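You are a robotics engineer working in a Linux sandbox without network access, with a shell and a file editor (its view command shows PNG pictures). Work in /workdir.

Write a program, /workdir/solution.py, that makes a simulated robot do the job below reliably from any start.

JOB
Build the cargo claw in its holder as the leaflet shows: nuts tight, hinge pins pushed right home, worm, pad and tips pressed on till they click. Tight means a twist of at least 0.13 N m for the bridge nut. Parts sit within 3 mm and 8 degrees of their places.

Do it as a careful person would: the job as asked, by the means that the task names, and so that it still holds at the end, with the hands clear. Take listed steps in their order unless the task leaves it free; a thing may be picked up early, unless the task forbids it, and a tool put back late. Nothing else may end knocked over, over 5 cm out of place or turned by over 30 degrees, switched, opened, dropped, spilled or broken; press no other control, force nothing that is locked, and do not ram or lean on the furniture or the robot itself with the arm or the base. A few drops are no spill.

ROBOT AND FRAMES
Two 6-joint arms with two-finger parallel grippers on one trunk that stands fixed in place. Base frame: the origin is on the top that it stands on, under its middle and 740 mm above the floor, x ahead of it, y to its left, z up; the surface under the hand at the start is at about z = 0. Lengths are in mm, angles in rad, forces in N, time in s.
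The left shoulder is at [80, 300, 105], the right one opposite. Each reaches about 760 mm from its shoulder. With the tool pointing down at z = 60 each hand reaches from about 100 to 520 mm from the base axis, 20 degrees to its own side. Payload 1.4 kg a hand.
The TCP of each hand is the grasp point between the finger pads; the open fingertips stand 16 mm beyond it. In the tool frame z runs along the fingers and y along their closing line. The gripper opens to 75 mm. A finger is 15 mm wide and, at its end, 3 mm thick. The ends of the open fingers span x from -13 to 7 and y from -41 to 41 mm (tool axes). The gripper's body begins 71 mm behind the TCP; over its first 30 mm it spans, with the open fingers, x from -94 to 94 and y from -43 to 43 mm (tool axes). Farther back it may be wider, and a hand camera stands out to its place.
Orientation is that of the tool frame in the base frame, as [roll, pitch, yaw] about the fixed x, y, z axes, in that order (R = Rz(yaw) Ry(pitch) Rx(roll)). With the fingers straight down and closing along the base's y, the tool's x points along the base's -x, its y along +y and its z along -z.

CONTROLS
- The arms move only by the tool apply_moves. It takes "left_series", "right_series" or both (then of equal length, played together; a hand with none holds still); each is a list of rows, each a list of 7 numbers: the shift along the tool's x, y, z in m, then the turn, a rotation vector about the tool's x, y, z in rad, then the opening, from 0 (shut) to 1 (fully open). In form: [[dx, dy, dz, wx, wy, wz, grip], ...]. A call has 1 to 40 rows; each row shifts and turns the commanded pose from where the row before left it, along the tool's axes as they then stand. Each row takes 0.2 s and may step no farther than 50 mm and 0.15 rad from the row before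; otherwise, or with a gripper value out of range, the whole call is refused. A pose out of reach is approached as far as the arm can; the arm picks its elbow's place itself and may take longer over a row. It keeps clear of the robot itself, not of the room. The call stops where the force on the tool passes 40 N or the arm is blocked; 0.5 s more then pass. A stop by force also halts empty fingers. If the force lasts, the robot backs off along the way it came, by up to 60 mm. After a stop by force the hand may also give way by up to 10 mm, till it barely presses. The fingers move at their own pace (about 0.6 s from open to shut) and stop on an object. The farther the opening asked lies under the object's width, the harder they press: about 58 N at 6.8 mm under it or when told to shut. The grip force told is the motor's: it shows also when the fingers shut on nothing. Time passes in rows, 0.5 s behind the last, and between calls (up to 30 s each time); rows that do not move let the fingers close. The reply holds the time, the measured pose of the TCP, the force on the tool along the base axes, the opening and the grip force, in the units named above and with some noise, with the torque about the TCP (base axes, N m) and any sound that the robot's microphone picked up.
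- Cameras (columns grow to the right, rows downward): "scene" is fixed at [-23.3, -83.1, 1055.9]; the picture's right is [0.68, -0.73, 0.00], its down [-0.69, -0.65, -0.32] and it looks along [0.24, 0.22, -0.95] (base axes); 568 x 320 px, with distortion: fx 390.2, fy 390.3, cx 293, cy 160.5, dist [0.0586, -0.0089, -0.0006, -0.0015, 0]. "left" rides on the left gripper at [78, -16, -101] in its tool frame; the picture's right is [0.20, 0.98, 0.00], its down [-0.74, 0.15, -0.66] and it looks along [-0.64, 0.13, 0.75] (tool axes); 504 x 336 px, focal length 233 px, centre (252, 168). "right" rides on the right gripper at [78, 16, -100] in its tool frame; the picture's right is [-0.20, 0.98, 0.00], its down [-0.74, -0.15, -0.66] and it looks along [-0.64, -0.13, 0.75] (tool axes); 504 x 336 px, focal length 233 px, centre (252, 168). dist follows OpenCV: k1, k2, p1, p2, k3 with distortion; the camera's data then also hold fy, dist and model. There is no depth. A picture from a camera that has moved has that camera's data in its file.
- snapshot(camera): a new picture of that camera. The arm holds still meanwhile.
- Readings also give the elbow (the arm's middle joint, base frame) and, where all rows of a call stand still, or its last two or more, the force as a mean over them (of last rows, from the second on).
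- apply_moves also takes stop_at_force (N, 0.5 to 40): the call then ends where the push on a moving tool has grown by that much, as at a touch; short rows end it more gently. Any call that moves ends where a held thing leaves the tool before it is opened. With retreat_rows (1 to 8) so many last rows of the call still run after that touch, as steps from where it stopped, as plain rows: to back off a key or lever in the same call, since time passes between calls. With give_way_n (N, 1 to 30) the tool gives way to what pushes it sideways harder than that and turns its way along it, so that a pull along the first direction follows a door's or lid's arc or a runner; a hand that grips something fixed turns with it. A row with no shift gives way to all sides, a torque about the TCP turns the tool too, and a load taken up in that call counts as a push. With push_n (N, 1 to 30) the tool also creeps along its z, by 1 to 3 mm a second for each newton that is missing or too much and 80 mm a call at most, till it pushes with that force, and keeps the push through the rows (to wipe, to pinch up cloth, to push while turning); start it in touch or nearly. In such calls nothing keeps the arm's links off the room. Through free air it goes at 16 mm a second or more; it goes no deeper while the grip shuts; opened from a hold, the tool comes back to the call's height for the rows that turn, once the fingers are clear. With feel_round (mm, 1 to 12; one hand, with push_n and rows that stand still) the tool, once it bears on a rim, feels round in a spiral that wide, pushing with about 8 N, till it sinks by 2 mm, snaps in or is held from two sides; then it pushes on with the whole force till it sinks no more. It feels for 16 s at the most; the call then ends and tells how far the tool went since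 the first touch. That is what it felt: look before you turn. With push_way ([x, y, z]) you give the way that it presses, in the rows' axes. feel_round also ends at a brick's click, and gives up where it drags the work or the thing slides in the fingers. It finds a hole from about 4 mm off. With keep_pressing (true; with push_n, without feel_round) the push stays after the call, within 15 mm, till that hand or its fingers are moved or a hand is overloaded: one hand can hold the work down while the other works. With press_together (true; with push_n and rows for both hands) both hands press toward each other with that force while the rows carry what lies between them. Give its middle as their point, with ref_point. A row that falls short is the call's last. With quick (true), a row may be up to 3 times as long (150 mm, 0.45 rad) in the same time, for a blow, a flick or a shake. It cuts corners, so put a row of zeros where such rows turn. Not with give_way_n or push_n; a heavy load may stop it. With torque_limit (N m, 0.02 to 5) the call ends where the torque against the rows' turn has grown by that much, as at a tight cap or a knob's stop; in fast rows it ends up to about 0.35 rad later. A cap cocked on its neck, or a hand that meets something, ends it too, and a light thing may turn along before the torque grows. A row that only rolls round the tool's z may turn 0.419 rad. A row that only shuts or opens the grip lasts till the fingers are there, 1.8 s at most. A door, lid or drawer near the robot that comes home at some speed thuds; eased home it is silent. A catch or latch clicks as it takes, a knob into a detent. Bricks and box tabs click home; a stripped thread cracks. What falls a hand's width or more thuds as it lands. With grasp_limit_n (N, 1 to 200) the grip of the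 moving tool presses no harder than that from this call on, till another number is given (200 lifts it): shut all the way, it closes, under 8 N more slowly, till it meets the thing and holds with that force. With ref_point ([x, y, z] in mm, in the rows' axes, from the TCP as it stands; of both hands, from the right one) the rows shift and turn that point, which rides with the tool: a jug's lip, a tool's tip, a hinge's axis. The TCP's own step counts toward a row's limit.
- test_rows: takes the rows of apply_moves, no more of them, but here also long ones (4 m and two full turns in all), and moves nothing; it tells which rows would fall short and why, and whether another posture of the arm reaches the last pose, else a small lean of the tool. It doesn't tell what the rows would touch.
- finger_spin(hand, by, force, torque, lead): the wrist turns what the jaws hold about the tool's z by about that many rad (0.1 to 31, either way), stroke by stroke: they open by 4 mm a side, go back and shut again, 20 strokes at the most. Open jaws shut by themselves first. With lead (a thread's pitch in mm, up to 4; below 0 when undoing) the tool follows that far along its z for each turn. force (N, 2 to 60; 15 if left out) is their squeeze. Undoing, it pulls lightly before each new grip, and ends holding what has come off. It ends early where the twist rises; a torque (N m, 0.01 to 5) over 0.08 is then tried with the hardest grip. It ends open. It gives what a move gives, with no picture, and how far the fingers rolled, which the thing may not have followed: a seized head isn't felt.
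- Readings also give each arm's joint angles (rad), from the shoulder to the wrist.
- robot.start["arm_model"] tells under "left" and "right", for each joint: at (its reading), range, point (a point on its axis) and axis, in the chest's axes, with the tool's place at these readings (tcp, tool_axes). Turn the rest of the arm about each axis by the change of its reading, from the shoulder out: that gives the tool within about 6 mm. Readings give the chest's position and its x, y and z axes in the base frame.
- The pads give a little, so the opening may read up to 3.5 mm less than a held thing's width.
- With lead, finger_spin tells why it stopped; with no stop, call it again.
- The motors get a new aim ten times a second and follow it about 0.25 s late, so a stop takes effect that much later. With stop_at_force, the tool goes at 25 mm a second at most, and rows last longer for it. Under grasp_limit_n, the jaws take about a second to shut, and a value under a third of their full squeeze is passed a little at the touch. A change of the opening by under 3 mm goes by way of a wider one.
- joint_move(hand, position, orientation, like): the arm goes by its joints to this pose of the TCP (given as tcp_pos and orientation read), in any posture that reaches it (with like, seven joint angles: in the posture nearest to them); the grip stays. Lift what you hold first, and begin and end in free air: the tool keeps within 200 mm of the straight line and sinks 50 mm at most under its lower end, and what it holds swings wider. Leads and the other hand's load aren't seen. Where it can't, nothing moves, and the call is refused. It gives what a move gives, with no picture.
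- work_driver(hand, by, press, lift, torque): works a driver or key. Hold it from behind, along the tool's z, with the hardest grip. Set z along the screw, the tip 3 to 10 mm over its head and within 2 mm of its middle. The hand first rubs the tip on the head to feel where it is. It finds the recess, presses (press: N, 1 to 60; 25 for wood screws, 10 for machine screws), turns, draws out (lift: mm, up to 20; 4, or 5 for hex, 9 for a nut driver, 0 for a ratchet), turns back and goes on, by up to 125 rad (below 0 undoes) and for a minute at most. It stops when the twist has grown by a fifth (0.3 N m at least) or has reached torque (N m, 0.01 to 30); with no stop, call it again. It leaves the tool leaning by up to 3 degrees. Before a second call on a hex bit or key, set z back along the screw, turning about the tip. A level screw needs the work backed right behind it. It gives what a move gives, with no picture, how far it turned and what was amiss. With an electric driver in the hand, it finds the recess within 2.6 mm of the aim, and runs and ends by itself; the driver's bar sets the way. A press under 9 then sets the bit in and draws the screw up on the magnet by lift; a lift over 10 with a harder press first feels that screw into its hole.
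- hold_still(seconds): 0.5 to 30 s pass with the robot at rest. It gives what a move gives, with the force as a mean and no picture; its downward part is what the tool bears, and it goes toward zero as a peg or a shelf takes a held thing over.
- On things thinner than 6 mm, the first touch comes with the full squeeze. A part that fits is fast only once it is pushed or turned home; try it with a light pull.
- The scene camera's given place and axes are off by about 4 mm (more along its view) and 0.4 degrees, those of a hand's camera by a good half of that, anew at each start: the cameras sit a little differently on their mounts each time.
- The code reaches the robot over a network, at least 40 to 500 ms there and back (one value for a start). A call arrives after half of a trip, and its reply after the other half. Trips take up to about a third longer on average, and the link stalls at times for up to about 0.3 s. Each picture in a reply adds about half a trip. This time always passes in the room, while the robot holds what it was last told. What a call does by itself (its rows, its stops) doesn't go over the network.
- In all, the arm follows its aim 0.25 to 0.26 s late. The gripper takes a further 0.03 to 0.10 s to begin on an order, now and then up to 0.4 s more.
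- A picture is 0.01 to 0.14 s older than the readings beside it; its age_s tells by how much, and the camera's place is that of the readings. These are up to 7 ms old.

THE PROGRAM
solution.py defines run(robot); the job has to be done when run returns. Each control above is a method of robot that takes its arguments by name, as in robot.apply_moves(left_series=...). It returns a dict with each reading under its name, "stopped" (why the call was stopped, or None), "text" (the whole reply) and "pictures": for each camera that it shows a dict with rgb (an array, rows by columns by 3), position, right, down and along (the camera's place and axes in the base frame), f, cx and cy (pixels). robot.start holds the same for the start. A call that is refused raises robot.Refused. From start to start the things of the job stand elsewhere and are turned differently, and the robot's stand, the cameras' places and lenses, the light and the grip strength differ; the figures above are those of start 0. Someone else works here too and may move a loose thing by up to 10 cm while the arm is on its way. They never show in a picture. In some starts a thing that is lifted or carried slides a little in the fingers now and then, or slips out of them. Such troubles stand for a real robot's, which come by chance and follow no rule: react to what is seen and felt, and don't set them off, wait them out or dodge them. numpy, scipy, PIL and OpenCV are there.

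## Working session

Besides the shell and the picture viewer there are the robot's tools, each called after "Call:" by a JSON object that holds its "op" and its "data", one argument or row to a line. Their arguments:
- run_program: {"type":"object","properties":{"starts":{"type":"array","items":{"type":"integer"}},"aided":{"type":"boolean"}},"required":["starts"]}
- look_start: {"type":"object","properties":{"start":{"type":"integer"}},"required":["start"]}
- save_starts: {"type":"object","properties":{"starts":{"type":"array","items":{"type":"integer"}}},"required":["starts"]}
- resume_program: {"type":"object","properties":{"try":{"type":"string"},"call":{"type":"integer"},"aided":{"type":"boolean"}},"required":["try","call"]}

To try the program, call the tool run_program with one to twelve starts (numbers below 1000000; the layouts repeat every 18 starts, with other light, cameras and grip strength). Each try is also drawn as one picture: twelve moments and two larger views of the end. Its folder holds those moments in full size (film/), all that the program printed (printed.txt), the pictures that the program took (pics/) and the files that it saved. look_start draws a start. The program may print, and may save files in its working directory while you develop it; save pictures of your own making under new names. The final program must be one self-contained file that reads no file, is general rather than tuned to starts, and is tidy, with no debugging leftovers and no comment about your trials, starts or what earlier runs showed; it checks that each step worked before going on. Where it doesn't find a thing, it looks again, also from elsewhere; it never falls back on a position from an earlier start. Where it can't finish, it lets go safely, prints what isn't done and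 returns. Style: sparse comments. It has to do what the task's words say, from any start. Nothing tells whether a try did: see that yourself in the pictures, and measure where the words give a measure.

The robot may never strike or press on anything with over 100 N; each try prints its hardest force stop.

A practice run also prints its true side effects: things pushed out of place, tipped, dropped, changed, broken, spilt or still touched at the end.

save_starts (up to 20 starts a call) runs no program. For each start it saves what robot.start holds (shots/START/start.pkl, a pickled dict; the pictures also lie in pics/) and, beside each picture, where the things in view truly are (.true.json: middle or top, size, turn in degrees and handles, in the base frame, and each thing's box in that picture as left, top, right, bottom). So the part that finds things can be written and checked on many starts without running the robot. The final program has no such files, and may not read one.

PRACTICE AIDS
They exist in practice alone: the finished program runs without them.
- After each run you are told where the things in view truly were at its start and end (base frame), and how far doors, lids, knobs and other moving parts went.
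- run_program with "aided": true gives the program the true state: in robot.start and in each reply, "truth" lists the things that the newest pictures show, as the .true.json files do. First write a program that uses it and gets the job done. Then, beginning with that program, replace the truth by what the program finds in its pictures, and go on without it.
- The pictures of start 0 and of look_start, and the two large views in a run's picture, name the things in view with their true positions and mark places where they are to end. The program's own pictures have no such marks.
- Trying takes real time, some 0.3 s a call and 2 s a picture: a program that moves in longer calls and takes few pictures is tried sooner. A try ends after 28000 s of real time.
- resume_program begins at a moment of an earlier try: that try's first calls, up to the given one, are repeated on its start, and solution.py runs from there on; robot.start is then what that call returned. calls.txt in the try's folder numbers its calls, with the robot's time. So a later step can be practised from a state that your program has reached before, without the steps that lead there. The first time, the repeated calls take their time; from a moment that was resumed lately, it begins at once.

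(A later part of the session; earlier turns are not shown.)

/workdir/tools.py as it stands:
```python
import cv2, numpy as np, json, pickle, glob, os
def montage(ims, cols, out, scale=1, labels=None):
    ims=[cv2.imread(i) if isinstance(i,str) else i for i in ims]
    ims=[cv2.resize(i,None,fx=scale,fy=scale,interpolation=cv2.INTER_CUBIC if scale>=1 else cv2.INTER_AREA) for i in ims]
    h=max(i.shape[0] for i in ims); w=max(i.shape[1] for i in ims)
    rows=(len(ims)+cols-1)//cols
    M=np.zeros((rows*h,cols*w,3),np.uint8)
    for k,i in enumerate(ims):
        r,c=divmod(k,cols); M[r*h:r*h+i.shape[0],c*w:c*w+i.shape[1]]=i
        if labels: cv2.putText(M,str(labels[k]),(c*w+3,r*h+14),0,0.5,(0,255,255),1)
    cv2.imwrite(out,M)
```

```bash
cd /workdir; cat src/j_hand.py
```

```text
# ---------------------------------------------------------------- picking and placing

GAP, OVER = 2.5, 5
AIMS = np.moveaxis(np.mgrid[-6:6.1:0.25, -6:6.1:0.25], 0, -1)


def passing(offsets, room):
    """The chance that a nose so far off its line gets past a ledge."""
    return 1 / (1 + norm(offsets / room, axis=-1) ** 6)


class Handler(Planner):
    """Takes parts up and brings them into their seats."""

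    def go(self, arm, speed, *goals, rest=1):
        """Moves along straight lines through true tool poses."""
        path = np.vstack([arm.line(b, a) for a, b in zip((arm.tool(), *goals), goals)])
        if arm.link.room(path).min() < -0.03 or not arm.follow(path, speed, None, rest):
            raise Setback("the hand did not get through")

    def leave(self, arm, speed=50):
        """Goes back out of a tight place, the way that the hand came."""
        refuge, arm.refuge = arm.refuge, None
        if refuge is not None:
            self.go(arm, speed, refuge, rest=2)

    def in_jaws(self, part, cov):
        """Turns a covariance about the pinch, in the tool's axes, into one of the held part."""
        A = adjoint(inv(part.local()) @ shift(*PINCH))
        cov = A @ cov @ A.T
        if part.kind.round:
            cov[5] = cov[:, 5] = 0
        return cov

    def slide(self, part, mm, deg):
        """Covariance of a slide between the jaws, which goes mostly downward."""
        down = np.r_[part.parent.tool()[2, :3] * [1, 0, 1], 0, 0, 0] * mm
        return self.in_jaws(part, spread([0.6 * mm, 0.1 * mm, 0.6 * mm], [0.2 * deg, deg, 0.2 * deg]) + np.outer(down, down))

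    def unsure_grip(self, part):
        """Covariance of a part just grasped; the camera tells least along its line of sight."""
        ray = np.r_[unit(PINCH - part.parent.lens[:3, 3]) * [1.2, 0, 1.2], 0, 0, 0]
        return self.in_jaws(part, spread([0.5, 0.22, 0.5], [0.6, 1, 0.6]) + np.outer(ray, ray))

    def forget(self, part):
        self.lost = part.centre()
        if part.seat:
            part.seat.part = None
        if part in self.things:
            self.things.remove(part)

    def check_grip(self, arm):
        if arm.held and arm.width < arm.held.width - 5.5:
            part, arm.held = arm.held, None
            self.forget(part)
            raise Setback(f"the {part.kind.name} slipped out")

    def gauge(self, view, parent=None):
        """Measures the holder, and a part in it that the next one goes onto."""
        if view.sees(self.holder, 1):
            view.measure(self.holder, surprise=4.5)
        if parent not in (None, self.holder) and view.sees(parent, 1):
            self.belief.loosen(parent.block, parent.seat.play / 12)
            view.measure(parent, surprise=3.5)

    def sight(self, arm, seat=None, pressed=False):
        """Measures the held part, which may have slid, and what its seat belongs to. Tells whether it saw the part."""
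        self.check_grip(arm)
        view, part, tries = View(arm, self.things), arm.held, []
        if seat:
            self.gauge(view, seat.parent)
        for handicap, mm, deg in ((0, 0.05, 1.2 if pressed else 0.2), (0.1, 2, 5), (0.14, 5, 12)):
            cov = self.slide(part, mm, deg)
            fit = view.fit(part, cov)
            rise = part.pose()[2, :3] @ (apply(twist(fit.change), part.middle) - part.middle)
            handicap += 0.03 * max(fit.surprise - 2.5, 0) + 0.1 * (rise > 1.5 and not pressed)
            tries.append((fit.score * fit.alike - handicap, cov, fit))
            if tries[-1][0] > part.score - 0.08:
                break
        _, cov, fit = max(tries, key=lambda one: one[0])
        fit.good = fit.alike and fit.score > 0.4
        if fit.good:
            self.belief.loosen(part.block, cov)
            view.take(fit)
            part.score = fit.score
        show(view, [(part, fit)] + FITS)  #dev
        if fit is not tries[0][2]: log("    slid", fit.good, fit.change * [1, 1, 1, 57, 57, 57], [round(t[2].score, 2) for t in tries])  #dev
        return fit.good

    def approach(self, move, opening):
        """Brings the open jaws round a part."""
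        arm, part = move.arm, move.part
        goal, planned = lambda: part.pose() @ move.hold, part.centre()
        self.travel(arm, arm.joints_for(moved(goal(), move.out)), opening)
        view = self.look(arm)
        fit = view.measure(part) if part in self.things else None
        if fit: show(view, [(part, fit)])  #dev
        if not part.seat and not (fit and fit.good):
            self.forget(part)
            view.study()
            raise Setback(f"the {part.kind.name} is not where it was")
        arm.refuge = moved(goal(), move.out)
        way = arm.line(goal(), arm.refuge)
        if norm(part.centre() - planned) > 8 or not self.terrain(arm, part).around(arm, way, hand_points(opening - 2)[::2]).all():
            arm.refuge = None
            raise Setback(f"the {part.kind.name} has to be reached another way")
        self.go(arm, 45, arm.refuge, moved(goal(), unit(move.out)), rest=2)
        view = View(arm, self.things)
        self.gauge(view)
        fit = view.measure(part)
        show(view, [(part, fit)])  #dev
        if not fit.good and not part.seat:
            raise Setback(f"the {part.kind.name} was lost from sight")
        arm.settle(goal(), PINCH, leeway(UP, 1.7, 1.5, 2, 6 if part.kind.round else 2.5))

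    def grasp(self, move):
        arm, part, opening = move.arm, move.part, move.width + WIDE
        self.approach(move, opening)
        error = untwist(inv(arm.tool() @ shift(*PINCH)) @ part.pose() @ move.hold @ shift(*PINCH))
        log("  closing", error * [1, 1, 1, 57, 57, 57], tell(self, part))  #dev
        arm.shut()
        log("  closed", arm.width, arm.squeeze, arm.force)  #dev
        if not -5 < arm.width - move.width < 2:
            arm.wait(3, max(opening, arm.width + WIDE))
            raise Setback(f"the jaws missed the {part.kind.name}")
        part.grip = shift(*PINCH) @ twist(error * [1, 0, 1, 0, 1, 0]) @ shift(*-PINCH) @ inv(move.hold)
        part.width, arm.held, arm.refuge = move.width, part, moved(arm.tool(), self.lift(part))
        self.regard(arm)

    def regard(self, arm):
        """Starts afresh from the pose in which the held part was grasped."""
        part = arm.held
        part.put(arm, part.grip, 1e-8 * np.eye(6))
        part.score, part.exit = 0.65, None
        self.belief.loosen(part.block, self.unsure_grip(part))

    def pick(self, move):
        self.grasp(move)
        self.leave(move.arm, 45)
        self.sight(move.arm)

    def target(self, part, seat, turn, back, aside=(0, 0)):
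        """The tool's pose that has the held part so far back from its seat, and so far off its line."""
        return moved(seat.pose() @ turn, np.r_[aside, -back] @ seat.axes()) @ inv(part.local())

    def offset(self, part, seat):
        """How far the part's nose is off its line, in two directions, and how far it has yet to go."""
        return seat.axes() @ (apply(part.pose(), seat.nose) - apply(seat.pose(), seat.nose)) * [1, 1, -1]

    def offset_change(self, part, seat):
        """The change of that offset per change of the belief."""
        W, G = part.place()
        return (seat.axes() * [[1], [1], [-1]]) @ np.c_[np.eye(3), -skew(apply(W, seat.nose))] @ (G - seat.parent.place()[1])

    def stance_for(self, arm, seat, terrain):
        part = arm.held
        return self.stances(arm, terrain, part.kind, seat.pose(), seat.turns, inv(part.local())[None], part.width + LOOSE - 2,
                            -seat.way() * (seat.entry + HOVER), 0.02)[0]

    def carry(self, arm, seat):
        """Brings the held part before its seat. Returns the stance for it."""
        part, terrain = arm.held, self.terrain(arm)
        stance = self.stance_for(arm, seat, terrain)
        if np.isinf(stance.cost):
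            raise Setback(f"the {part.kind.name} cannot be seated as it is held")
        backs = seat.entry + HOVER + np.arange(0, 50, 5)
        Q = arm.joints_for(np.array([self.target(part, seat, stance.turn, back) for back in backs]))
        Q = Q[np.cumprod(arm.link.room(Q) > 0.01) > 0]
        clear = terrain.around(arm, Q, self.load_points(arm, arm.width))
        k = np.argmax(np.minimum(clear, 10) * np.cumprod(terrain.around(arm, Q, hand_points(arm.width)) > 0))
        log("  carry", "%.1f" % stance.cost, Q[k], backs[k], clear[k], stance.out)  #dev
        self.travel(arm, Q[k])
        if not self.sight(arm, seat) and not self.sight(arm, seat) and seat.parent:
            raise Setback(f"the {part.kind.name} cannot be made out in the hand")
        arm.refuge = self.target(part, seat, stance.turn, backs[k])
        return stance

    def chances(self, part, seat, room, misses):
        """For each of the aims, how likely it is to get the nose past a ledge that it has missed at some offsets."""
        H = self.offset_change(part, seat)[:2]
        doubt = H @ self.belief.P @ H.T + 0.4 ** 2 * np.eye(2)
        hole = (1 + ((AIMS @ inv(doubt)) * AIMS).sum(-1) / 4) ** -3
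        for miss in misses:
            hole *= 1 - 0.85 * passing(AIMS - miss, room)
        chance = cv2.filter2D(hole, -1, passing(AIMS, room), borderType=cv2.BORDER_CONSTANT)
        return chance * np.exp(-(AIMS ** 2).sum(-1) / 24)

    def align(self, arm, seat, turn, ledge, misses):
        """Holds the nose just short of a ledge, where it has a good chance to pass."""
        part, nose = arm.held, apply(arm.held.local(), seat.nose)
        weight = leeway(seat.way(), 1, 1.2, 1.3, 6 if part.kind.round else 1)
        weight[:3, :3] = seat.axes() / np.r_[np.clip(ledge.room / 2.5, 0.35, 1), 1.2][:, None]
        for k in range(7):
            if k in (1 if misses else 0, 4):
                self.sight(arm, seat)
            chance, offset = self.chances(part, seat, ledge.room, misses), self.offset(part, seat)
            aim, off = AIMS.reshape(-1, 2)[chance.argmax()], norm(AIMS - offset[:2], axis=2)
            goal = self.target(part, seat, turn, ledge.depth + GAP, aim)
            log("    align", offset, aim, "%.2f" % (chance.flat[off.argmin()] / chance.max()), np.degrees(arm.error(goal, nose)[3:]), arm.force)  #dev
            ready = abs(offset[2] - ledge.depth - GAP) < 1.5 + 0.15 * k and norm((weight @ arm.error(goal, nose))[3:]) < 1.1 + 0.2 * k
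            if ready and chance.flat[off.argmin()] > (0.88 - 0.04 * k) * chance.max():
                return
            arm.nudge(goal, nose, weight)

    def press(self, arm, seat, turn, ledge):
        """Moves the held part on until it clicks, bears on something or is deep enough to sink by itself."""
        part, forces = arm.held, list(seat.presses)
        nose, left = apply(part.local(), seat.nose), lambda: self.offset(part, seat)[2]
        step = max(left() - ledge.depth, 0) + OVER
        free = arm.advance(seat.way(), nose, step) > step - 2.5
        for _ in range(12):
            self.check_grip(arm)
            offset = self.offset(part, seat)
            log("  pressed", free, offset, arm.force, arm.clicks)  #dev
            if seat.clicks and arm.clicks or seat.sinks and offset[2] < 1.5:
                return True
            if offset[2] < -5:
                break
            if free and offset[2] > 1.5:
                step = min(offset[2] + (not seat.sinks), 9)
                self.go(arm, 25, self.target(part, seat, turn, offset[2] - step, offset[:2] * (ledge.room < 2)))
                free = offset[2] - left() > step - 2
            elif forces and (forces[0] == seat.presses[0] or offset[2] < seat.entry - 1.5):
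                arm.push(forces[0] * seat.way(), nose)
                free = offset[2] - left() > 1.5
                forces = forces[not free:]
            else:
                break
        return False

    def bearing(self, part, seat):
        """Works out which ledge has stopped the nose, and learns from that. Returns None if it passed them all."""
        H, accounts, room = self.offset_change(part, seat), [], np.array([5.0, 5.0])
        for ledge in [*seat.ledges, None]:
            mean, sd = np.array([0, 0, ledge.depth if ledge else -seat.sinks]), np.r_[np.hypot(room / 2, 0.35), 0.5]
            doubt, gap = H @ self.belief.P @ H.T + np.diag(sd ** 2), mean - self.offset(part, seat)
            accounts.append((gap @ np.linalg.solve(doubt, gap) + np.log(np.linalg.det(doubt)), ledge, mean, sd))
            room = np.minimum(room, ledge.room if ledge else 0)
        _, ledge, mean, sd = min(accounts, key=lambda account: account[0])
        log("  bearing", self.offset(part, seat), np.sqrt(np.diag(H @ self.belief.P @ H.T)), np.round([a[0] for a in accounts], 1), tell(self, part))  #dev
        for k in range(3 if ledge else 2):
            self.belief.learn(H[k], mean[k] - self.offset(part, seat)[k], sd[k])
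        log("  learnt", self.offset(part, seat))  #dev
        return ledge

    def insert(self, arm, seat, turn):
        """Gets the held part into its seat, by sight and by what each touch tells."""
        part, arm.clicks = arm.held, 0
        for _ in range(3):
            ledge, misses = seat.ledges[0], []
            self.go(arm, 35, arm.refuge, self.target(part, seat, turn, seat.entry + GAP + 0.5), rest=2)
            for _ in range(7):
                self.align(arm, seat, turn, ledge, misses)
                log("  aligned %.0f" % self.robot.clock, len(misses), self.offset(part, seat), tell(self, part))  #dev
                if self.press(arm, seat, turn, ledge):
                    return
                self.sight(arm, seat, True)
                stop, offset = self.bearing(part, seat), self.offset(part, seat)
                if arm.clicks if seat.clicks else not stop and offset[2] < 2.2 + 0.3 * len(misses):
                    return
                if stop and stop is not ledge:
                    misses = []
                ledge = stop or (ledge if seat.clicks else Ledge(offset[2], np.array([3.0, 3.0])))
                misses.append(offset[:2])
            arm.relax()
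            self.go(arm, 30, arm.refuge, rest=2)
            self.belief.loosen(part.block, self.unsure_grip(part))
            self.sight(arm, seat, True)
        raise Setback(f"the {part.kind.name} does not go in")

    def set_down(self, arm, seat, turn):
        part = arm.held
        goal, nose = self.target(part, seat, turn, 4), apply(part.local(), seat.nose)
        self.go(arm, 35, arm.refuge, goal)
        arm.settle(goal, nose, leeway(UP, 5, 2, 1.5, 8))
        for _ in range(3):
            step = max(self.offset(part, seat)[2], 0) + 4
            if arm.advance(-UP, nose, step) < step - 2:
                break
        log("  down", self.offset(part, seat), arm.force)  #dev

    def check_seated(self, view, part, seat):
        """A part that is seen to stand short of its seat counts as loose again."""
        way = np.r_[part.pose()[:3, :3].T @ seat.way(), 0, 0, 0]
        home, short = view.fit(part), view.fit(part, np.outer(way, way) * 6 ** 2)
        log("  check", "%.2f %.2f %.1f" % (home.score, short.score, -short.change @ way))  #dev
        if not seat.clicks and short.alike and -short.change @ way > 2.2 and short.score > max(home.score + 0.12, 0.5):
            part.put(None, part.pose() @ twist(short.change), spread(1, 1))
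            seat.part, part.seat, part.exit = None, None, -seat.way() * (seat.entry + seat.sinks + short.change @ way + HOVER)
            raise Setback(f"the {part.kind.name} is not home")

    def release(self, arm, seat, stance):
        """Lets go of a seated part, and looks whether it stays."""
        part = arm.held
        arm.relax()
        W = part.pose()
        arm.wait(2, part.width + LOOSE)
        arm.held, arm.refuge = None, moved(arm.tool(), stance.out)
        if seat.parent:
            part.put(seat.parent, moved(seat.T, -seat.sinks * UP), seat.play)
            seat.part, part.seat = part, seat
        else:
            T = moved(seat.T @ stance.turn, (W - seat.T)[:3, 3] * [1, 1, 0])
            part.put(None, T, lying(part.kind, T, 3, 4))
        self.leave(arm)
        view = View(arm, self.things)
        self.gauge(view)
        if seat.parent:
            self.check_seated(view, part, seat)
        view.measure(part, surprise=3.5 if seat.parent else 6)
        show(view, FITS[::-1])  #dev
        log("  released %.0f" % self.robot.clock, part.kind.name, FITS[-1][1].good, self.belief.x[part.block] * [1, 1, 1, 57, 57, 57], tell(self, part))  #dev

    def place(self, arm, seat):
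        stance = self.carry(arm, seat)
        if seat.parent:
            self.insert(arm, seat, stance.turn)
        else:
            self.set_down(arm, seat, stance.turn)
        self.release(arm, seat, stance)
```

```bash
cd /workdir; cat src/k_job.py; cat lib.py; cat drive.py
```

```text
# ---------------------------------------------------------------- the job

NUT_HOME, PITCH, TIGHT, STROKE = 88.3, 0.8, 0.22, 8
SNAP = (6.5, 10, 15, 22)
TIME_ALLOWED = 6000


class Job(Handler):
    def __init__(self, robot):
        super().__init__(robot)
        self.shunned, self.lost, self.done = [], None, []

    def find(self, kind):
        enough = lambda: len(self.all(kind)) >= kind.count
        if self.lost is not None:
            self.look_round(self.lost * [1, 1, 0], (280, 330), done=enough)
        for _ in range(2):
            if not self.search(self.holder.centre() if self.lost is None else self.lost, enough):
                self.seen[:] = False
        self.lost = None
        if not self.loose(kind):
            raise Setback(f"no {kind.name} was found")

    def transfer(self, move):
        log("MOVE %.0f" % self.robot.clock, move.seat.kind.name, move.arm.name, "%.1f" % move.cost, move.part.centre().round(), "->", move.seat.pose()[:3, 3].round(), "lean %.0f" % angle(move.hold[:3, 2], -UP), apply(move.hold, PINCH), move.out)  #dev
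        # A grip that fails stays on this list.
        self.shunned.append((move.arm.name, move.part.pose() @ move.hold, 6))
        self.pick(move)
        self.shunned.pop()
        self.place(move.arm, move.seat)

    def put_down(self, arm):
        """Stands the held part on bare table."""
        self.check_grip(arm)
        terrain, spots = self.terrain(arm), sum(self.spots(arm.held.kind), [])
        cost = lambda spot: self.stance_for(arm, spot, terrain).cost + norm(spot.T[:3, 3] - arm.tool()[:3, 3]) / 100
        if np.isinf(cost(spot := min(spots, key=cost))):
            self.regard(arm)
            spot = min(spots, key=cost)
        self.place(arm, spot)

    def free_hands(self):
        for arm in self.arms:
            if arm.refuge is not None:
                arm.relax()
                if not arm.held and arm.squeeze > 5:
                    arm.wait(3, max(arm.width, NUT.widths[0]) + 8)
                self.leave(arm, 35)
            if arm.held:
                self.put_down(arm)

    def attempt(self, step, tries):
        """Repeats a step until it succeeds, with free hands for each new try."""
        for _ in range(tries):
            try:
                self.free_hands()
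                return step()
            except (Setback, self.robot.Refused) as setback:
                log("SETBACK %.0f" % self.robot.clock, setback)  #dev
                trouble = str(setback)
            if max(arm.clock for arm in self.arms) > TIME_ALLOWED:
                break
        raise Setback(trouble)

    def fill_one(self, seats):
        empty, kind = [seat for seat in seats if not seat.part], seats[0].kind
        if not empty:
            return
        self.find(kind)
        parts = self.loose(kind)
        part, seat = self.next_pair(parts, empty) if len(empty) > 1 else (parts[0], empty[0])
        move = self.plan(part, seat)
        if move.cost > 12 and (detour := self.relay(part, seat)).cost < move.cost:
            self.transfer(detour)
            move = self.plan(part, seat)
        if move is NO_MOVE:
            raise Setback(f"the {kind.name} cannot be reached")
        self.transfer(move)

    def fill(self, seats):
        while not all(seat.part for seat in seats):
            self.attempt(lambda: self.fill_one(seats), 6)
            checkpoint(self)  #dev
        self.done.append(seats[0].kind.name)
        return [seat.part for seat in seats]

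    def widest_sweep(self, nut):
        """The move that takes hold of a nut on its stud, and the turns that the hand can make from there."""
        turns, choices = frame(spin(2, rad(np.arange(0, -720, -STROKE)))), []
        points, home = hand_points(NUT.widths[0] + 10)[::2], moved(nut.pose(), UP * (NUT_HOME - nut.local()[2, 3]))
        for arm in self.hands:
            terrain = self.terrain(arm, nut)
            for grip, cost in zip(NUT.grips, NUT.costs):
                ease = np.max([self.ease(arm, terrain, moved(home @ turns @ grip, UP * rise), points) for rise in (0, 25)], 0)
                for _, run in itertools.groupby(range(len(turns)), lambda k: ease[k] < 3):
                    run = list(run)[1:-1]
                    if len(run) > 4 and ease[run[0]] < 3:
                        move = Move(30 / len(run) + cost + ease[run].mean() / 2, arm, nut, None, turns[run[0]] @ grip, NUT.widths[0], 20 * UP)
                        choices.append((move, turns[:len(run)]))
        if not choices:
            raise Setback("the nut cannot be reached")
        return min(choices, key=lambda choice: choice[0].cost)

    def stroke(self, arm, poses):
        """Turns a gripped nut through tool poses; once it bears, step by step until it is tight. Returns the steps made."""
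        arm.sweep(poses, -2.5 * UP, PINCH, torque_limit=0.15)
        reached = int(np.argmin([norm(rotvec(arm.tool()[:3, :3].T @ T[:3, :3])) for T in poses]))
        log("  swept", reached, len(poses), arm.moment)  #dev
        for reached in range(reached + 1, min(reached + 6, len(poses))):
            arm.sweep(poses[reached:reached + 1], -2.5 * UP, PINCH)
            log("  twisted", reached, arm.moment)  #dev
            if arm.moment[2] > TIGHT or arm.width < NUT.widths[0] - 4:
                break
        return reached

    def tighten(self, nut):
        move, turns = self.widest_sweep(nut)
        arm, opening = move.arm, move.width + 10
        log("TIGHTEN %.0f" % self.robot.clock, arm.name, "lean %.0f" % angle(move.hold[:3, 2], -UP), STROKE * len(turns))  #dev
        self.approach(move, opening)
        for _ in range(3600 // (STROKE * len(turns))):
            arm.shut(40)
            if abs(arm.width - move.width + 1) > 3:
                raise Setback("the jaws missed the nut")
            reached = self.stroke(arm, nut.pose() @ turns @ move.hold)
            tight = arm.moment[2] > TIGHT
            log("  stroke %.0f" % self.robot.clock, "%.2f" % nut.local()[2, 3], arm.moment, arm.force, arm.width, arm.squeeze, tell(self, nut))  #dev
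            nut.origin = moved(nut.origin, UP * max(-PITCH * STROKE * reached / 360, NUT_HOME - nut.local()[2, 3]))
            if tight:
                arm.relax()
            arm.wait(2, opening)
            if tight:
                arm.refuge = moved(arm.tool(), move.out)
                return self.leave(arm)
            arm.sweep(nut.pose() @ turns[reached::-1] @ move.hold, 0 * UP, PINCH)
            view = View(arm, self.things)
            self.gauge(view)
            show(view, FITS + [(nut, view.measure(nut, 2))])  #dev
            arm.settle(nut.pose() @ move.hold, PINCH, leeway(UP, 1.6, 1.6, 2.5, 6), 2)
        raise Setback("the nut does not get tight")

    def build_drive(self):
        holder, snug = self.holder, spread(0.15, [0.2, 0.2, 0.01])
        servo, = self.fill([Seat(SERVO, holder, shift(z=26.65), [(8, 0.75, 0.9)], (3,), sinks=12,
                                 play=spread([0.4, 0.45, 0.1], [0.15, 0.15, 0.7]))])
        worm, = self.fill([Seat(WORM, servo, shift(z=37.5), [(6.5, 1.3, 1.3)], SNAP, True, play=snug)])
        self.fill([Seat(BUSH, worm, shift(z=21.1), [(10.9, 1.3, 1.3)], play=snug)])
        bridge, = self.fill([Seat(BRIDGE, holder, shift(z=77), [(21.65, 1.3, 1.3), (7.1, 3, 3)])])
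        for nut in self.fill([Seat(NUT, holder, shift(x, 0, 93), [(5.65, 1.3, 1.3)], play=snug) for x in (-STUD, STUD)]):
            self.attempt(lambda: self.tighten(nut), 4)
        self.done.append("tightening")
        self.fill([Seat(PAD, bridge, shift(z=11.5), [(6.5, 1.3, 1.3)], SNAP, True, play=snug)])

    def build_fingers(self):
        holder, hinge = self.holder, adjoint(shift(z=HINGE[2] - 51.6))
        play = hinge @ spread([0.5, 0.25, 0.15], [0.4, 1.3, 0.6]) @ hinge.T
        fingers = self.fill([Seat(FINGER, holder, clevis @ shift(HINGE[0], 0, 51.6), [(22, 4, 0.7), (5.9, 1, 3)], (3,), play=play)
                             for clevis in CLEVISES])
        rolls = np.array([turn @ turn_x(deg) for turn in PIN.turns for deg in (0, -4, 4, -6.5, 6.5)])
        self.fill([Seat(PIN, holder, clevis @ shift(HINGE[0], -12.9, HINGE[2]) @ turn_z(90), [(22.5, 1.4, 1.2), (15.6, 3, 3)],
                        (5, 10, 15), way=(1, 0, 0), nose=(22.5, 0, 0), turns=rolls, play=spread(0.4, [3, 2, 2])) for clevis in CLEVISES])
        self.fill([Seat(TIP, finger, shift(5, 0, 91), [(10, 1, 1)], SNAP, True) for finger in fingers])

    def finish(self):
        """Lets go of whatever is held, and takes the hands away."""
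        try:
            self.attempt(lambda: self.use(None), 4)
        except Setback as trouble:
            print("The hands could not be cleared:", trouble)


def run(robot):
    job = Job(robot)
    try:
        job.wake()
        job.attempt(job.survey, 2)
        job.build_drive()
        job.build_fingers()
        print("The claw is built.")
    except Setback as trouble:
        steps = ["servo", "worm", "bush", "bridge", "nut", "tightening", "pad", "finger", "pin", "tip"]
        print(f"Stopped: {trouble}. Not done: {', '.join(step for step in steps if step not in job.done)}.")
    job.finish()
import glob,os,sys,pickle,time
sys.path.insert(0,'/workdir')
for _f in sorted(glob.glob('/workdir/src/*.py')): exec(compile(open(_f).read(),_f,'exec'))
from tools import montage
np.set_printoptions(precision=2,suppress=True,linewidth=170)
def draw(pic,lines,k=3,win=None,gam=0.7):
    im=pic.rgb[:,:,::-1]
    if win is None: win=(0,0,504,336)
    x0,y0,w,h=win
    M=np.array([[k,0,-k*x0+(k-1)/2],[0,k,-k*y0+(k-1)/2]],float)
    o=cv2.warpAffine(im,M,(int(w*k),int(h*k)),flags=cv2.INTER_CUBIC); o=(255*np.clip(o/230.,0,1)**gam).astype(np.uint8)
    for uv,c in lines:
        for i,p in enumerate(uv):
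            q=M@[p[0],p[1],1]
            if abs(q).max()>1e4: continue
            cc=c if isinstance(c,tuple) else ((0,200,0) if c[i]>0.3 else (0,0,255))
            cv2.circle(o,(int(q[0]*8),int(q[1]*8)),8,cc,-1,cv2.LINE_AA,3)
    return o
def fituv(f): return (f.line.pic.project(apply(f.T,f.line.X)),f.w)
class Fake:
    def __init__(s,n): s.start=pickle.load(open(f'/workdir/shots/{n}/start.pkl','rb'))
DOWN=np.diag([-1,1,-1.])
def lean(a,t,p=(0,0,0),roll=0): return frame((turn_z(a)@turn_y(-t)@turn_z(roll))[:3,:3]@DOWN,p)
def which(robot):
    p=robot.start['pictures']['scene']['position']
    return int(np.argmin([np.linalg.norm(pickle.load(open(f'/workdir/shots/{s}/start.pkl','rb'))['pictures']['scene']['position']-p) for s in range(18)]))
def notes(t): return [l for l in t.split('\n') if l.strip() and not any(l.startswith(k) for k in ('clock','left_','right_','chest')) and 'allow a turn' not in l and l!='taken' and not l.startswith('stops so far')]
LOG=open('log.txt','w') if 'runs' in os.getcwd() else sys.stdout
def log(*a): print(*a,file=LOG,flush=True)
RECORD=[]; FITS=[]
class Spy:
    "wraps the robot: keeps the last truth"
    def __init__(s,robot): s.r=robot; s.start=robot.start; s.Refused=robot.Refused; s.truth=robot.start.get('truth'); s.clock=0; s.calls=0
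    def __getattr__(s,k):
        f=getattr(s.r,k)
        def g(*a,**kw):
            r=f(*a,**kw); s.calls+=1; s.last=r; s.clock=r.get('clock',s.clock)
            if k=='snapshot': s.truth=r.get('truth')
            return r
        return g
def record(v,b,**kw):
    A=v.arm; os.makedirs('mine',exist_ok=True); j=os.path.abspath('mine/%03d.png'%len(RECORD)); cv2.imwrite(j,v.pic.rgb[:,:,::-1],[cv2.IMWRITE_PNG_COMPRESSION,1])
    RECORD.append(dict(h=A.name,png=j,f=v.pic.f,c=v.pic.centre+0.5,q=[a.q.copy() for a in b.arms],way=A.way.copy(),w=[a.width for a in b.arms],truth=b.robot.truth,C=A.camera()[0],**kw))
def replay(b,r):
    for a,q,w in zip(b.arms,r['q'],r['w']): a.note(a.link.pose(q)); a.width=w
    A=b.arms[r['h']=='right']; A.way=r['way'].copy()
    return A,Picture(dict(rgb=rgb_of(r),f=r['f'],cx=r['c'][0],cy=r['c'][1]))
def refine(builder,P,obs,fixed=(),iters=4,psig=3.0,wide=2.0,verbose=True):
    """obs: list of dict(pic,T,T0,cov,others). joint fit of parameters and poses"""
    keys=[k for k in P if k not in fixed]; P=dict(P); P0=dict(P)
    for it in range(iters):
        sh=Shape(builder(P)); dV=[]
        for k in keys:
            Q=dict(P); Q[k]+=0.01; dV.append((np.vstack([V for V,_ in builder(Q)])-sh.V)/0.01)
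        dV=np.array(dV); A=np.eye(len(keys))/psig**2; b=np.array([(P0[k]-P[k]) for k in keys])/psig**2; sc=[]
        for o in obs:
            f=Fit(o['pic'],sh,o['T0'],o['cov'],o.get('others',()),o['T'],(wide if it<iters-2 else 1.2,),step=o.get('step',2.5))
            o['T']=f.T; o['fit']=f; l=f.line; sc.append(f.score)
            if f.count<6: continue
            r,w,J=l.match(f.T,wide*0.7 if it<iters-2 else 0.8)
            e=sh.ends[l.edge]; dX=dV[:,e[:,0]]*(1-l.t)[None,:,None]+dV[:,e[:,1]]*l.t[None,:,None]
            K=np.einsum('knj,nj->nk',dX,J[:,:3]); pr=inv(o['cov'])
            Hjj=J.T@(J*w[:,None])+pr; Hjk=J.T@(K*w[:,None]); gj=J.T@(w*r)-pr@untwist(inv(o['T0'])@f.T)
            A+=K.T@(K*w[:,None])-Hjk.T@np.linalg.solve(Hjj,Hjk); b+=K.T@(w*r)-Hjk.T@np.linalg.solve(Hjj,gj)
        d=np.linalg.solve(A,b)
        for k,x in zip(keys,d): P[k]+=x
    sd=np.sqrt(np.diag(inv(A)))
    if verbose: print('score',np.mean(sc).round(3),', '.join('%s=%.2f'%(k,P[k])+('?' if s>0.25 else '') for k,s in zip(keys,sd)))
    return P
def G(p): return type('o',(),p)
SH={'bearing bridge':'bridge','bridge nut':'nut','bronze bush':'bush','claw servo':'servo','hinge pin':'pin','palm pad':'pad','rubber tip':'tip','toothed finger':'finger','worm gear':'worm'}
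def tpose(t):
    "pose of my model from a truth entry (upright things)"
    n=SH[t['name']]; c=t['centre']; y=t['yaw']; T=shift(c[0],c[1],t['foot_top_z'][0])
    if n=='servo': return T@turn_z(y+90)@shift(0,-10.1)
    if n=='finger': return T@turn_z(y)@shift(1.3)
    if n=='bridge': return T@turn_z(y+90)
    if n=='pin': return shift(*c)@turn_z(y+90)@shift(1)
    return T@turn_z(y)
class Rec:
    def __init__(s,d): s.start=pickle.load(open(d+'/start.pkl','rb')); s.rec=pickle.load(open(d+'/rec.pkl','rb'))
    def truths(s):
        T={}
        for r in s.rec:
            for t in r['truth'] or []:
                if t['name'] in SH: T[(t['name'],tuple(t['centre']))]=t
        return [T[k] for k in sorted(T)]
DBG=[]
def spy_views(b):
    "record every view"
    old=View.__init__
    def init(v,arm,things,pic=None):
        old(v,arm,things,pic)
        if pic is None: record(v,b,tag=sys._getframe(1).f_code.co_name,clock=b.robot.clock)
    View.__init__=init
def truth_error(b,TR):
    o=[]
    for th in b.things:
        m=[t for t in TR if SH.get(t['name'])==th.kind.name and norm(tpose(t)[:3,3]-th.pose()[:3,3])<25]
        if m:
            e=tpose(m[0])[:3,3]-th.pose()[:3,3]; dy=0 if th.kind.round else wrap(yaw_of(tpose(m[0]))-yaw_of(th.pose()),360/len(th.kind.turns) if th.kind is not PIN else 360)
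            if norm(e)>3.5 or abs(dy)>4: o.append('%s e%.0f y%.0f'%(th.kind.name,norm(e),dy))
        else: o.append('%s@%s/%.0f'%(th.kind.name,th.pose()[:2,3].round().astype(int),yaw_of(th.pose())))
    return ' '.join(o)
def dump(b,name='bench.pkl'):
    r=b.robot; b.robot=None
    for a in b.arms: a.robot=None
    class P(pickle.Pickler):
        def persistent_id(s,o):
            if isinstance(o,Kind): return ('k',o.name)
            if isinstance(o,Shape):
                for k in KINDS.values():
                    if k.shape is o: return ('s',k.name)
    P(open(name,'wb')).dump(b); b.robot=r
    for a in b.arms: a.robot=r
def undump(name,robot=None):
    class U(pickle.Unpickler):
        def persistent_load(s,p): return KINDS[p[1]] if p[0]=='k' else KINDS[p[1]].shape
    b=U(open(name,'rb')).load(); b.robot=robot
    for a in b.arms: a.robot=robot
    return b
KINDS={k.name:k for k in PARTS+[HOLDER,RACK]}
SHOWN=[0]
def show(view,fits):
    "log the fits of a view and keep a picture of them"
    SHOWN[0]+=1; n=len(RECORD)-1
    log('    #%d'%n,' '.join('%s:%.2f/%.1f%s'%(t.kind.name,f.score,f.surprise,'' if f.good else '!') for t,f in fits), (untwist(inv(shift(*PINCH))@fits[0][0].local())[:3] if isinstance(fits[0][0].parent,Arm) else ''))
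    if RECORD: RECORD[-1]['fits']=[(t.kind.name,f.T,f.good,f.line.pic.project(apply(f.T,f.line.X)).astype(np.float32),getattr(f,'w',np.zeros(len(f.line))).astype(np.float32)) for t,f in fits]; RECORD[-1]['items']=[(t.kind.name,inv(view.arm.camera()[0])@t.pose()) for t in view.things]; RECORD[-1]['lens']=view.arm.lens_pose()
def tell(b,part):
    m=[t for t in getattr(b.robot,'truth',None) or [] if SH.get(t['name'])==part.kind.name and norm(t['centre']-part.centre())<25]
    h=[t for t in getattr(b.robot,'truth',None) or [] if 'holder' in t['name']]
    return ['true %s yaw %s z %s'%(np.array(t['centre']),t['yaw'],t['foot_top_z']) for t in m]
def checkpoint(b):
    if 'runs' in os.getcwd():
        n=b.robot.calls; dump(b,'bench%d.pkl'%n); log('CHECKPOINT',n,b.robot.clock,'cpu %.0f'%time.process_time()); pickle.dump(RECORD,open('rec.pkl','wb'))

def rgb_of(r): return cv2.imread(r['png'])[:,:,::-1].copy() if isinstance(r['png'],str) else cv2.imdecode(r['png'],1)
def pic_of(r): return Picture(dict(rgb=rgb_of(r),f=r['f'],cx=r['c'][0],cy=r['c'][1]))
def resume(robot,path):
    "continue from a checkpoint pickle"
    robot=Spy(robot); b=undump('/workdir/runs/'+path,robot); robot.calls=int(re.findall(r'\d+',path)[-1]); robot.clock=robot.start['clock']; spy_views(b)
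    b.__dict__.setdefault('shunned',[])
    for a in b.arms:
        if not hasattr(a,'flex'): a.flex,a.strain=b.belief.add(0,a.FLEX/2),np.zeros(6)
    return b
BIAS=[0]
def TEST_BIAS(k): return BIAS[0]*(k==0)
import sys; sys.path.insert(0,'/workdir')
from lib import *
import traceback,resource
CAP=640
SCEN={0:'A',4:'A',9:'A',14:'A', 2:'B',5:'B',7:'B',10:'B', 3:'C',8:'C',11:'C',13:'C'}
class Cap(Exception): pass
def run(robot):
    n=int(re.findall(r'start(\d+)',os.getcwd())[0]); sc=SCEN.get(n,'F')
    robot=Spy(robot); b=Job(robot); pickle.dump(robot.start,open('start.pkl','wb')); spy_views(b)
    fill,travel=Job.fill,Job.travel
    def trav(b,*a):
        if robot.clock>CAP: raise Cap()
        travel(b,*a)
    def fil(b,seats):
        k=seats[0].kind
        if sc=='A' and k in (NUT,PAD) or sc=='B' and k in (SERVO,WORM,BUSH): return [] if k is NUT else [b.holder]
        if sc in 'ABC' and k in (FINGER,PIN):
            c=n%4; seats=[seats[c]] if sc!='C' else [seats[c],seats[(c+1)%4]]
        try: return fill(b,seats)
        except Setback as e:
            log('FAILED',k.name,e); raise
    Job.fill,Job.travel=fil,trav
    try:
        b.wake(); b.attempt(b.survey,2); dump(b)
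        log('SURVEY',sc,robot.clock,[a.name for a in b.hands],b.ends,{k.name:len(b.all(k)) for k in PARTS if len(b.all(k))!=k.count},truth_error(b,[t for r in RECORD for t in r['truth'] or []]))
        if sc!='C':
            try: b.build_drive()
            except Setback: pass
        b.build_fingers()
        b.finish()
    except Cap: pass
    except Exception: log('CRASH',traceback.format_exc()[-900:])
    log('END',robot.clock,len(RECORD),'cpu %.0f'%time.process_time(),'rss',resource.getrusage(0).ru_maxrss//1000)
    pickle.dump(RECORD,open('rec.pkl','wb')); dump(b,'end.pkl')
```

```bash
cd /workdir; cat lg; grep -nE '^MOVE|^SETBACK|^TIGHTEN|^END|^SURVEY|^FAILED|^CRASH|  aligned|  released|NOTE|stroke|swept|twisted' runs/017_start2/log.txt | cut -c1-210 | sed -n 1,110p
```

```text
#!/bin/bash
# lg run from [n] [extra-exclude]
f=$(ls -d runs/$1)/log.txt
sed -n "/$2/,\$p" $f | grep -v -E "^search|^  travel${4:+|$4}" | sed -E "s/np.float64//g; s/array//g; s/([0-9]\.[0-9])[0-9]+/\1/g; s/[][(),']/ /g; s/ +/ /g; s/-0\. /0 /g; s/([0-9])\. /\1 /g" | cut -c1-${W:-170} | head -${3:-60}
24:SURVEY B 82.4 ['right', 'left'] [-645.0, 430] {} rack@[345 139]/11 finger e8 y-1 finger e8 y-0 holder@[ 323 -171]/1 pin e7 y-0 bridge e6 y-1 pin e8 y-1 pin e9 y-1 servo e4 y-0 tip e4 y0 tip e4 y5 pin e9 y-5 
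25:MOVE 82 bridge right 2.1 [330. -42.   9.] -> [ 323. -171.   77.] lean 15 [0.  0.  9.8] [ 0.    0.   24.39]
40:  aligned 107 0 [ 0.76 -0.11 23.3 ] ['true [ 326. -166.  113.] yaw 90.0 z [103.0, 122.0]']
51:  released 117 bridge True [ 0.44  0.09  0.09 -0.08 -0.11 -0.05] ['true [ 326. -167.   86.] yaw 90.0 z [77.0, 95.0]']
54:MOVE 117 nut right 2.7 [ 199. -387.    7.] -> [ 296. -171.   93.] lean 15 [ 0. -0. 12.] [ 0.    0.   18.24]
74:  aligned 148 0 [ 0.39 -0.34  8.02] ['true [ 300. -167.  108.] yaw 99.0 z [101.0, 115.0]']
83:  released 155 nut True [ 0.08  0.02  0.08 -0.01  0.03 -0.  ] ['true [ 299. -167.  100.] yaw 99.0 z [93.0, 107.0]']
85:MOVE 155 nut right 2.6 [ 198. -437.    7.] -> [ 350. -171.   93.] lean 15 [ 0. -0. 12.] [ 0.    0.   18.24]
105:  aligned 186 0 [-0.01  0.34  8.21] ['true [ 354. -167.  108.] yaw -4.0 z [101.0, 115.0]']
114:  released 194 nut True [ 0.13  0.06  0.12 -0.05  0.02 -0.  ] ['true [ 352. -167.  100.] yaw -2.0 z [93.0, 107.0]']
116:TIGHTEN 194 right lean 5 224
124:  swept 27 28 [-0.01 -0.14  0.02]
125:  stroke 216 93.19 [-0.01 -0.14  0.02] [0.4 0.6 2.4] 15.9 35.4 ['true [ 298. -167.  100.] yaw 99.0 z [93.0, 107.0]']
130:  swept 27 28 [-0.08 -0.16  0.05]
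131:  stroke 236 92.72 [-0.08 -0.16  0.05] [0.6 2.1 0.9] 15.6 36.3 ['true [ 299. -167.  100.] yaw -116.0 z [93.0, 107.0]']
136:  swept 27 28 [ 0.07 -0.12  0.05]
137:  stroke 256 92.25 [ 0.07 -0.12  0.05] [0.4 0.4 1.3] 15.6 36.3 ['true [ 299. -167.   99.] yaw 29.0 z [92.0, 106.0]']
142:  swept 27 28 [ 0.03 -0.15  0.04]
143:  stroke 276 91.77 [ 0.03 -0.15  0.04] [0.4 0.6 2.1] 15.9 34.4 ['true [ 299. -167.   99.] yaw 174.0 z [92.0, 106.0]']
148:    NOTE right ['stopped in row 7 (right hand): the torque grew by the amount asked; the commanded pose is now the measured one']
149:  swept 4 28 [ 0.02 -0.07  0.  ]
150:  twisted 5 [0.15 0.1  0.  ]
151:  twisted 6 [0.06 0.   0.06]
152:  twisted 7 [0.16 0.07 0.06]
153:  twisted 8 [ 0.04 -0.2   0.05]
154:  twisted 9 [0.03 0.15 0.03]
155:  stroke 297 91.30 [0.03 0.15 0.03] [-1.3 -0.4  2.3] 15.9 36.1 ['true [ 299. -167.   98.] yaw -41.0 z [91.0, 105.0]']
159:  swept 27 28 [ 0.16 -0.14  0.07]
160:  stroke 311 91.14 [ 0.16 -0.14  0.07] [0.8 0.2 2.4] 15.6 36.8 ['true [ 299. -167.   98.] yaw -112.0 z [91.0, 105.0]']
164:    NOTE right ['stopped in row 7 (right hand): the torque grew by the amount asked; the commanded pose is now the measured one']
165:  swept 3 28 [ 0.02 -0.05  0.02]
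166:  twisted 4 [-0.1   0.15  0.05]
167:  twisted 5 [0.   0.12 0.02]
168:  twisted 6 [-0.05  0.16  0.06]
169:  twisted 7 [-0.01 -0.13  0.04]
170:  twisted 8 [-0.03 -0.01  0.03]
171:  stroke 331 90.66 [-0.03 -0.01  0.03] [-1.8 -1.   2.6] 15.6 36.7 ['true [ 299. -167.   98.] yaw 32.0 z [91.0, 105.0]']
175:  swept 27 28 [ 0.02 -0.21  0.  ]
176:  stroke 346 90.52 [ 0.02 -0.21  0.  ] [0.  0.9 2.2] 15.6 36.3 ['true [ 299. -167.   98.] yaw -32.0 z [91.0, 105.0]']
180:  swept 27 28 [-0.01 -0.2  -0.02]
181:  stroke 364 90.03 [-0.01 -0.2  -0.02] [0.3 1.9 1.6] 15.6 37.2 ['true [ 299. -167.   97.] yaw 114.0 z [90.0, 104.0]']
186:  swept 27 28 [ 0.1  -0.15  0.04]
187:  stroke 385 89.55 [ 0.1  -0.15  0.04] [0.9 0.9 1.3] 15.6 34.8 ['true [ 299. -167.   97.] yaw -101.0 z [90.0, 104.0]']
192:  swept 27 28 [ 0.01 -0.08  0.05]
193:  stroke 405 89.07 [ 0.01 -0.08  0.05] [0.3 1.7 1.3] 15.9 35.7 ['true [ 299. -167.   96.] yaw 44.0 z [89.0, 103.0]']
198:    NOTE right ['stopped in row 30 (right hand): the held thing left the tool; the commanded pose is now the measured one']
199:  swept 27 28 [ 0.   -0.03  0.03]
200:  stroke 426 88.59 [ 0.   -0.03  0.03] [ 1.2 -1.2 -1.2] 0.0 45.9 ['true [ 299. -167.   96.] yaw -171.0 z [89.0, 103.0]']
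205:    NOTE right ['stopped in row 16 (right hand): the torque grew by the amount asked; the commanded pose is now the measured one']
206:  swept 13 28 [-0.02 -0.08  0.09]
207:  twisted 14 [0.05 0.02 0.29]
208:  stroke 446 88.30 [0.05 0.02 0.29] [-1.1  0.5 -0.6] 15.6 36.3 ['true [ 299. -166.   95.] yaw 63.0 z [88.0, 102.0]']
209:TIGHTEN 450 right lean 5 224
217:  swept 27 28 [-0.13 -0.13  0.03]
218:  stroke 471 93.16 [-0.13 -0.13  0.03] [1.1 0.6 3.9] 15.9 36.4 ['true [ 353. -168.  100.] yaw -3.0 z [93.0, 107.0]']
223:  swept 27 28 [-0.1  -0.1   0.01]
224:  stroke 491 92.67 [-0.1  -0.1   0.01] [1.4 0.3 1.6] 15.6 36.8 ['true [ 353. -168.  100.] yaw 142.0 z [93.0, 107.0]']
229:  swept 27 28 [-0.13 -0.12  0.01]
230:  stroke 510 92.19 [-0.13 -0.12  0.01] [0.8 1.  1.8] 15.6 36.9 ['true [ 353. -168.   99.] yaw -72.0 z [92.0, 106.0]']
234:  swept 27 28 [-0.04  0.02  0.04]
235:  stroke 530 91.71 [-0.04  0.02  0.04] [1.2 0.7 2.6] 15.6 36.6 ['true [ 352. -168.   99.] yaw 73.0 z [92.0, 106.0]']
240:    NOTE right ['stopped in row 7 (right hand): the torque grew by the amount asked; the commanded pose is now the measured one']
241:  swept 3 28 [ 0.05 -0.1  -0.01]
242:  twisted 4 [ 0.17 -0.03  0.02]
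243:  twisted 5 [ 0.16 -0.01  0.02]
244:  twisted 6 [-0.01  0.1   0.03]
245:  twisted 7 [-0.02  0.1   0.02]
246:  twisted 8 [-0.02  0.07  0.06]
247:  stroke 551 91.23 [-0.02  0.07  0.06] [-2.1  0.   1.7] 15.9 35.8 ['true [ 353. -168.   98.] yaw -143.0 z [91.0, 105.0]']
251:  swept 27 28 [ 0.02 -0.02  0.05]
252:  stroke 565 91.08 [ 0.02 -0.02  0.05] [1.2 0.4 2.5] 15.6 36.5 ['true [ 353. -167.   98.] yaw 154.0 z [91.0, 105.0]']
256:  swept 27 28 [ 0.   -0.1   0.01]
257:  stroke 585 90.60 [ 0.   -0.1   0.01] [1.  1.1 1.8] 15.9 35.3 ['true [ 353. -168.   98.] yaw -60.0 z [91.0, 105.0]']
262:  swept 27 28 [-0.12 -0.08  0.  ]
263:  stroke 604 90.12 [-0.12 -0.08  0.  ] [0.8 1.  2.3] 15.9 35.9 ['true [ 353. -168.   97.] yaw 84.0 z [90.0, 104.0]']
268:  swept 27 28 [-0.09 -0.1   0.05]
269:  stroke 624 89.64 [-0.09 -0.1   0.05] [1.7 0.9 3.1] 15.6 36.7 ['true [ 353. -168.   97.] yaw -129.0 z [90.0, 104.0]']
273:  swept 27 28 [-0.13  0.01  0.03]
274:  stroke 642 89.16 [-0.13  0.01  0.03] [1.9 1.5 2.1] 15.6 36.6 ['true [ 353. -168.   96.] yaw 15.0 z [89.0, 103.0]']
278:  swept 27 28 [ 0.01 -0.07  0.22]
279:  stroke 663 88.68 [ 0.01 -0.07  0.22] [2.2 1.5 2.8] 15.9 34.9 ['true [ 353. -168.   96.] yaw 159.0 z [89.0, 103.0]']
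284:    NOTE right ['stopped in row 29 (right hand): the held thing left the tool; the commanded pose is now the measured one']
285:  swept 26 28 [-0.01  0.04  0.03]
286:  twisted 27 [0.03 0.   0.01]
287:  stroke 684 88.30 [0.03 0.   0.01] [-0.1 -2.  -1.6] 0.0 45.5 ['true [ 353. -168.   95.] yaw -37.0 z [88.0, 102.0]']
291:    NOTE right ['stopped in row 20 (right hand): the held thing left the tool; the commanded pose is now the measured one']
292:  swept 15 28 [-0.01  0.01  0.  ]
293:  twisted 16 [ 0.02 -0.02  0.05]
294:  stroke 702 88.30 [ 0.02 -0.02  0.05] [ 2.3 -0.7  1.3] 0.0 44.4 ['true [ 352. -167.   95.] yaw -41.0 z [88.0, 102.0]']
298:    NOTE right ['stopped in row 28 (right hand): the held thing left the tool; the commanded pose is now the measured one']
299:  swept 26 28 [ 0.01 -0.01 -0.03]
300:  twisted 27 [ 0.   -0.01  0.04]
301:  stroke 724 88.30 [ 0.   -0.01  0.04] [ 1.5 -1.3  1.5] 0.0 45.6 ['true [ 352. -168.   95.] yaw -43.0 z [88.0, 102.0]']
306:  swept 27 28 [-0.01 -0.06  0.31]
307:  stroke 743 88.30 [-0.01 -0.06  0.31] [ 1.7 -0.1  3.1] 15.9 35.1 ['true [ 352. -167.   95.] yaw -46.0 z [88.0, 102.0]']
308:MOVE 747 pad right 3.8 [ 247. -580.    8.] -> [ 323. -171.   89.] lean 30 [ 0.  0. 10.] [ 0.   0.  22.9]
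309:END 747.0 69 cpu 36 rss 201
```

```bash
cd /workdir; ls runs/017_start2 | head -30; tail -c 1500 runs/017_start2/printed.txt
```

```text
bench.pkl
bench120.pkl
bench70.pkl
bench95.pkl
calls.txt
end.pkl
film
film.png
log.txt
mine
pics
printed.txt
rec.pkl
solution.py
start.pkl
```

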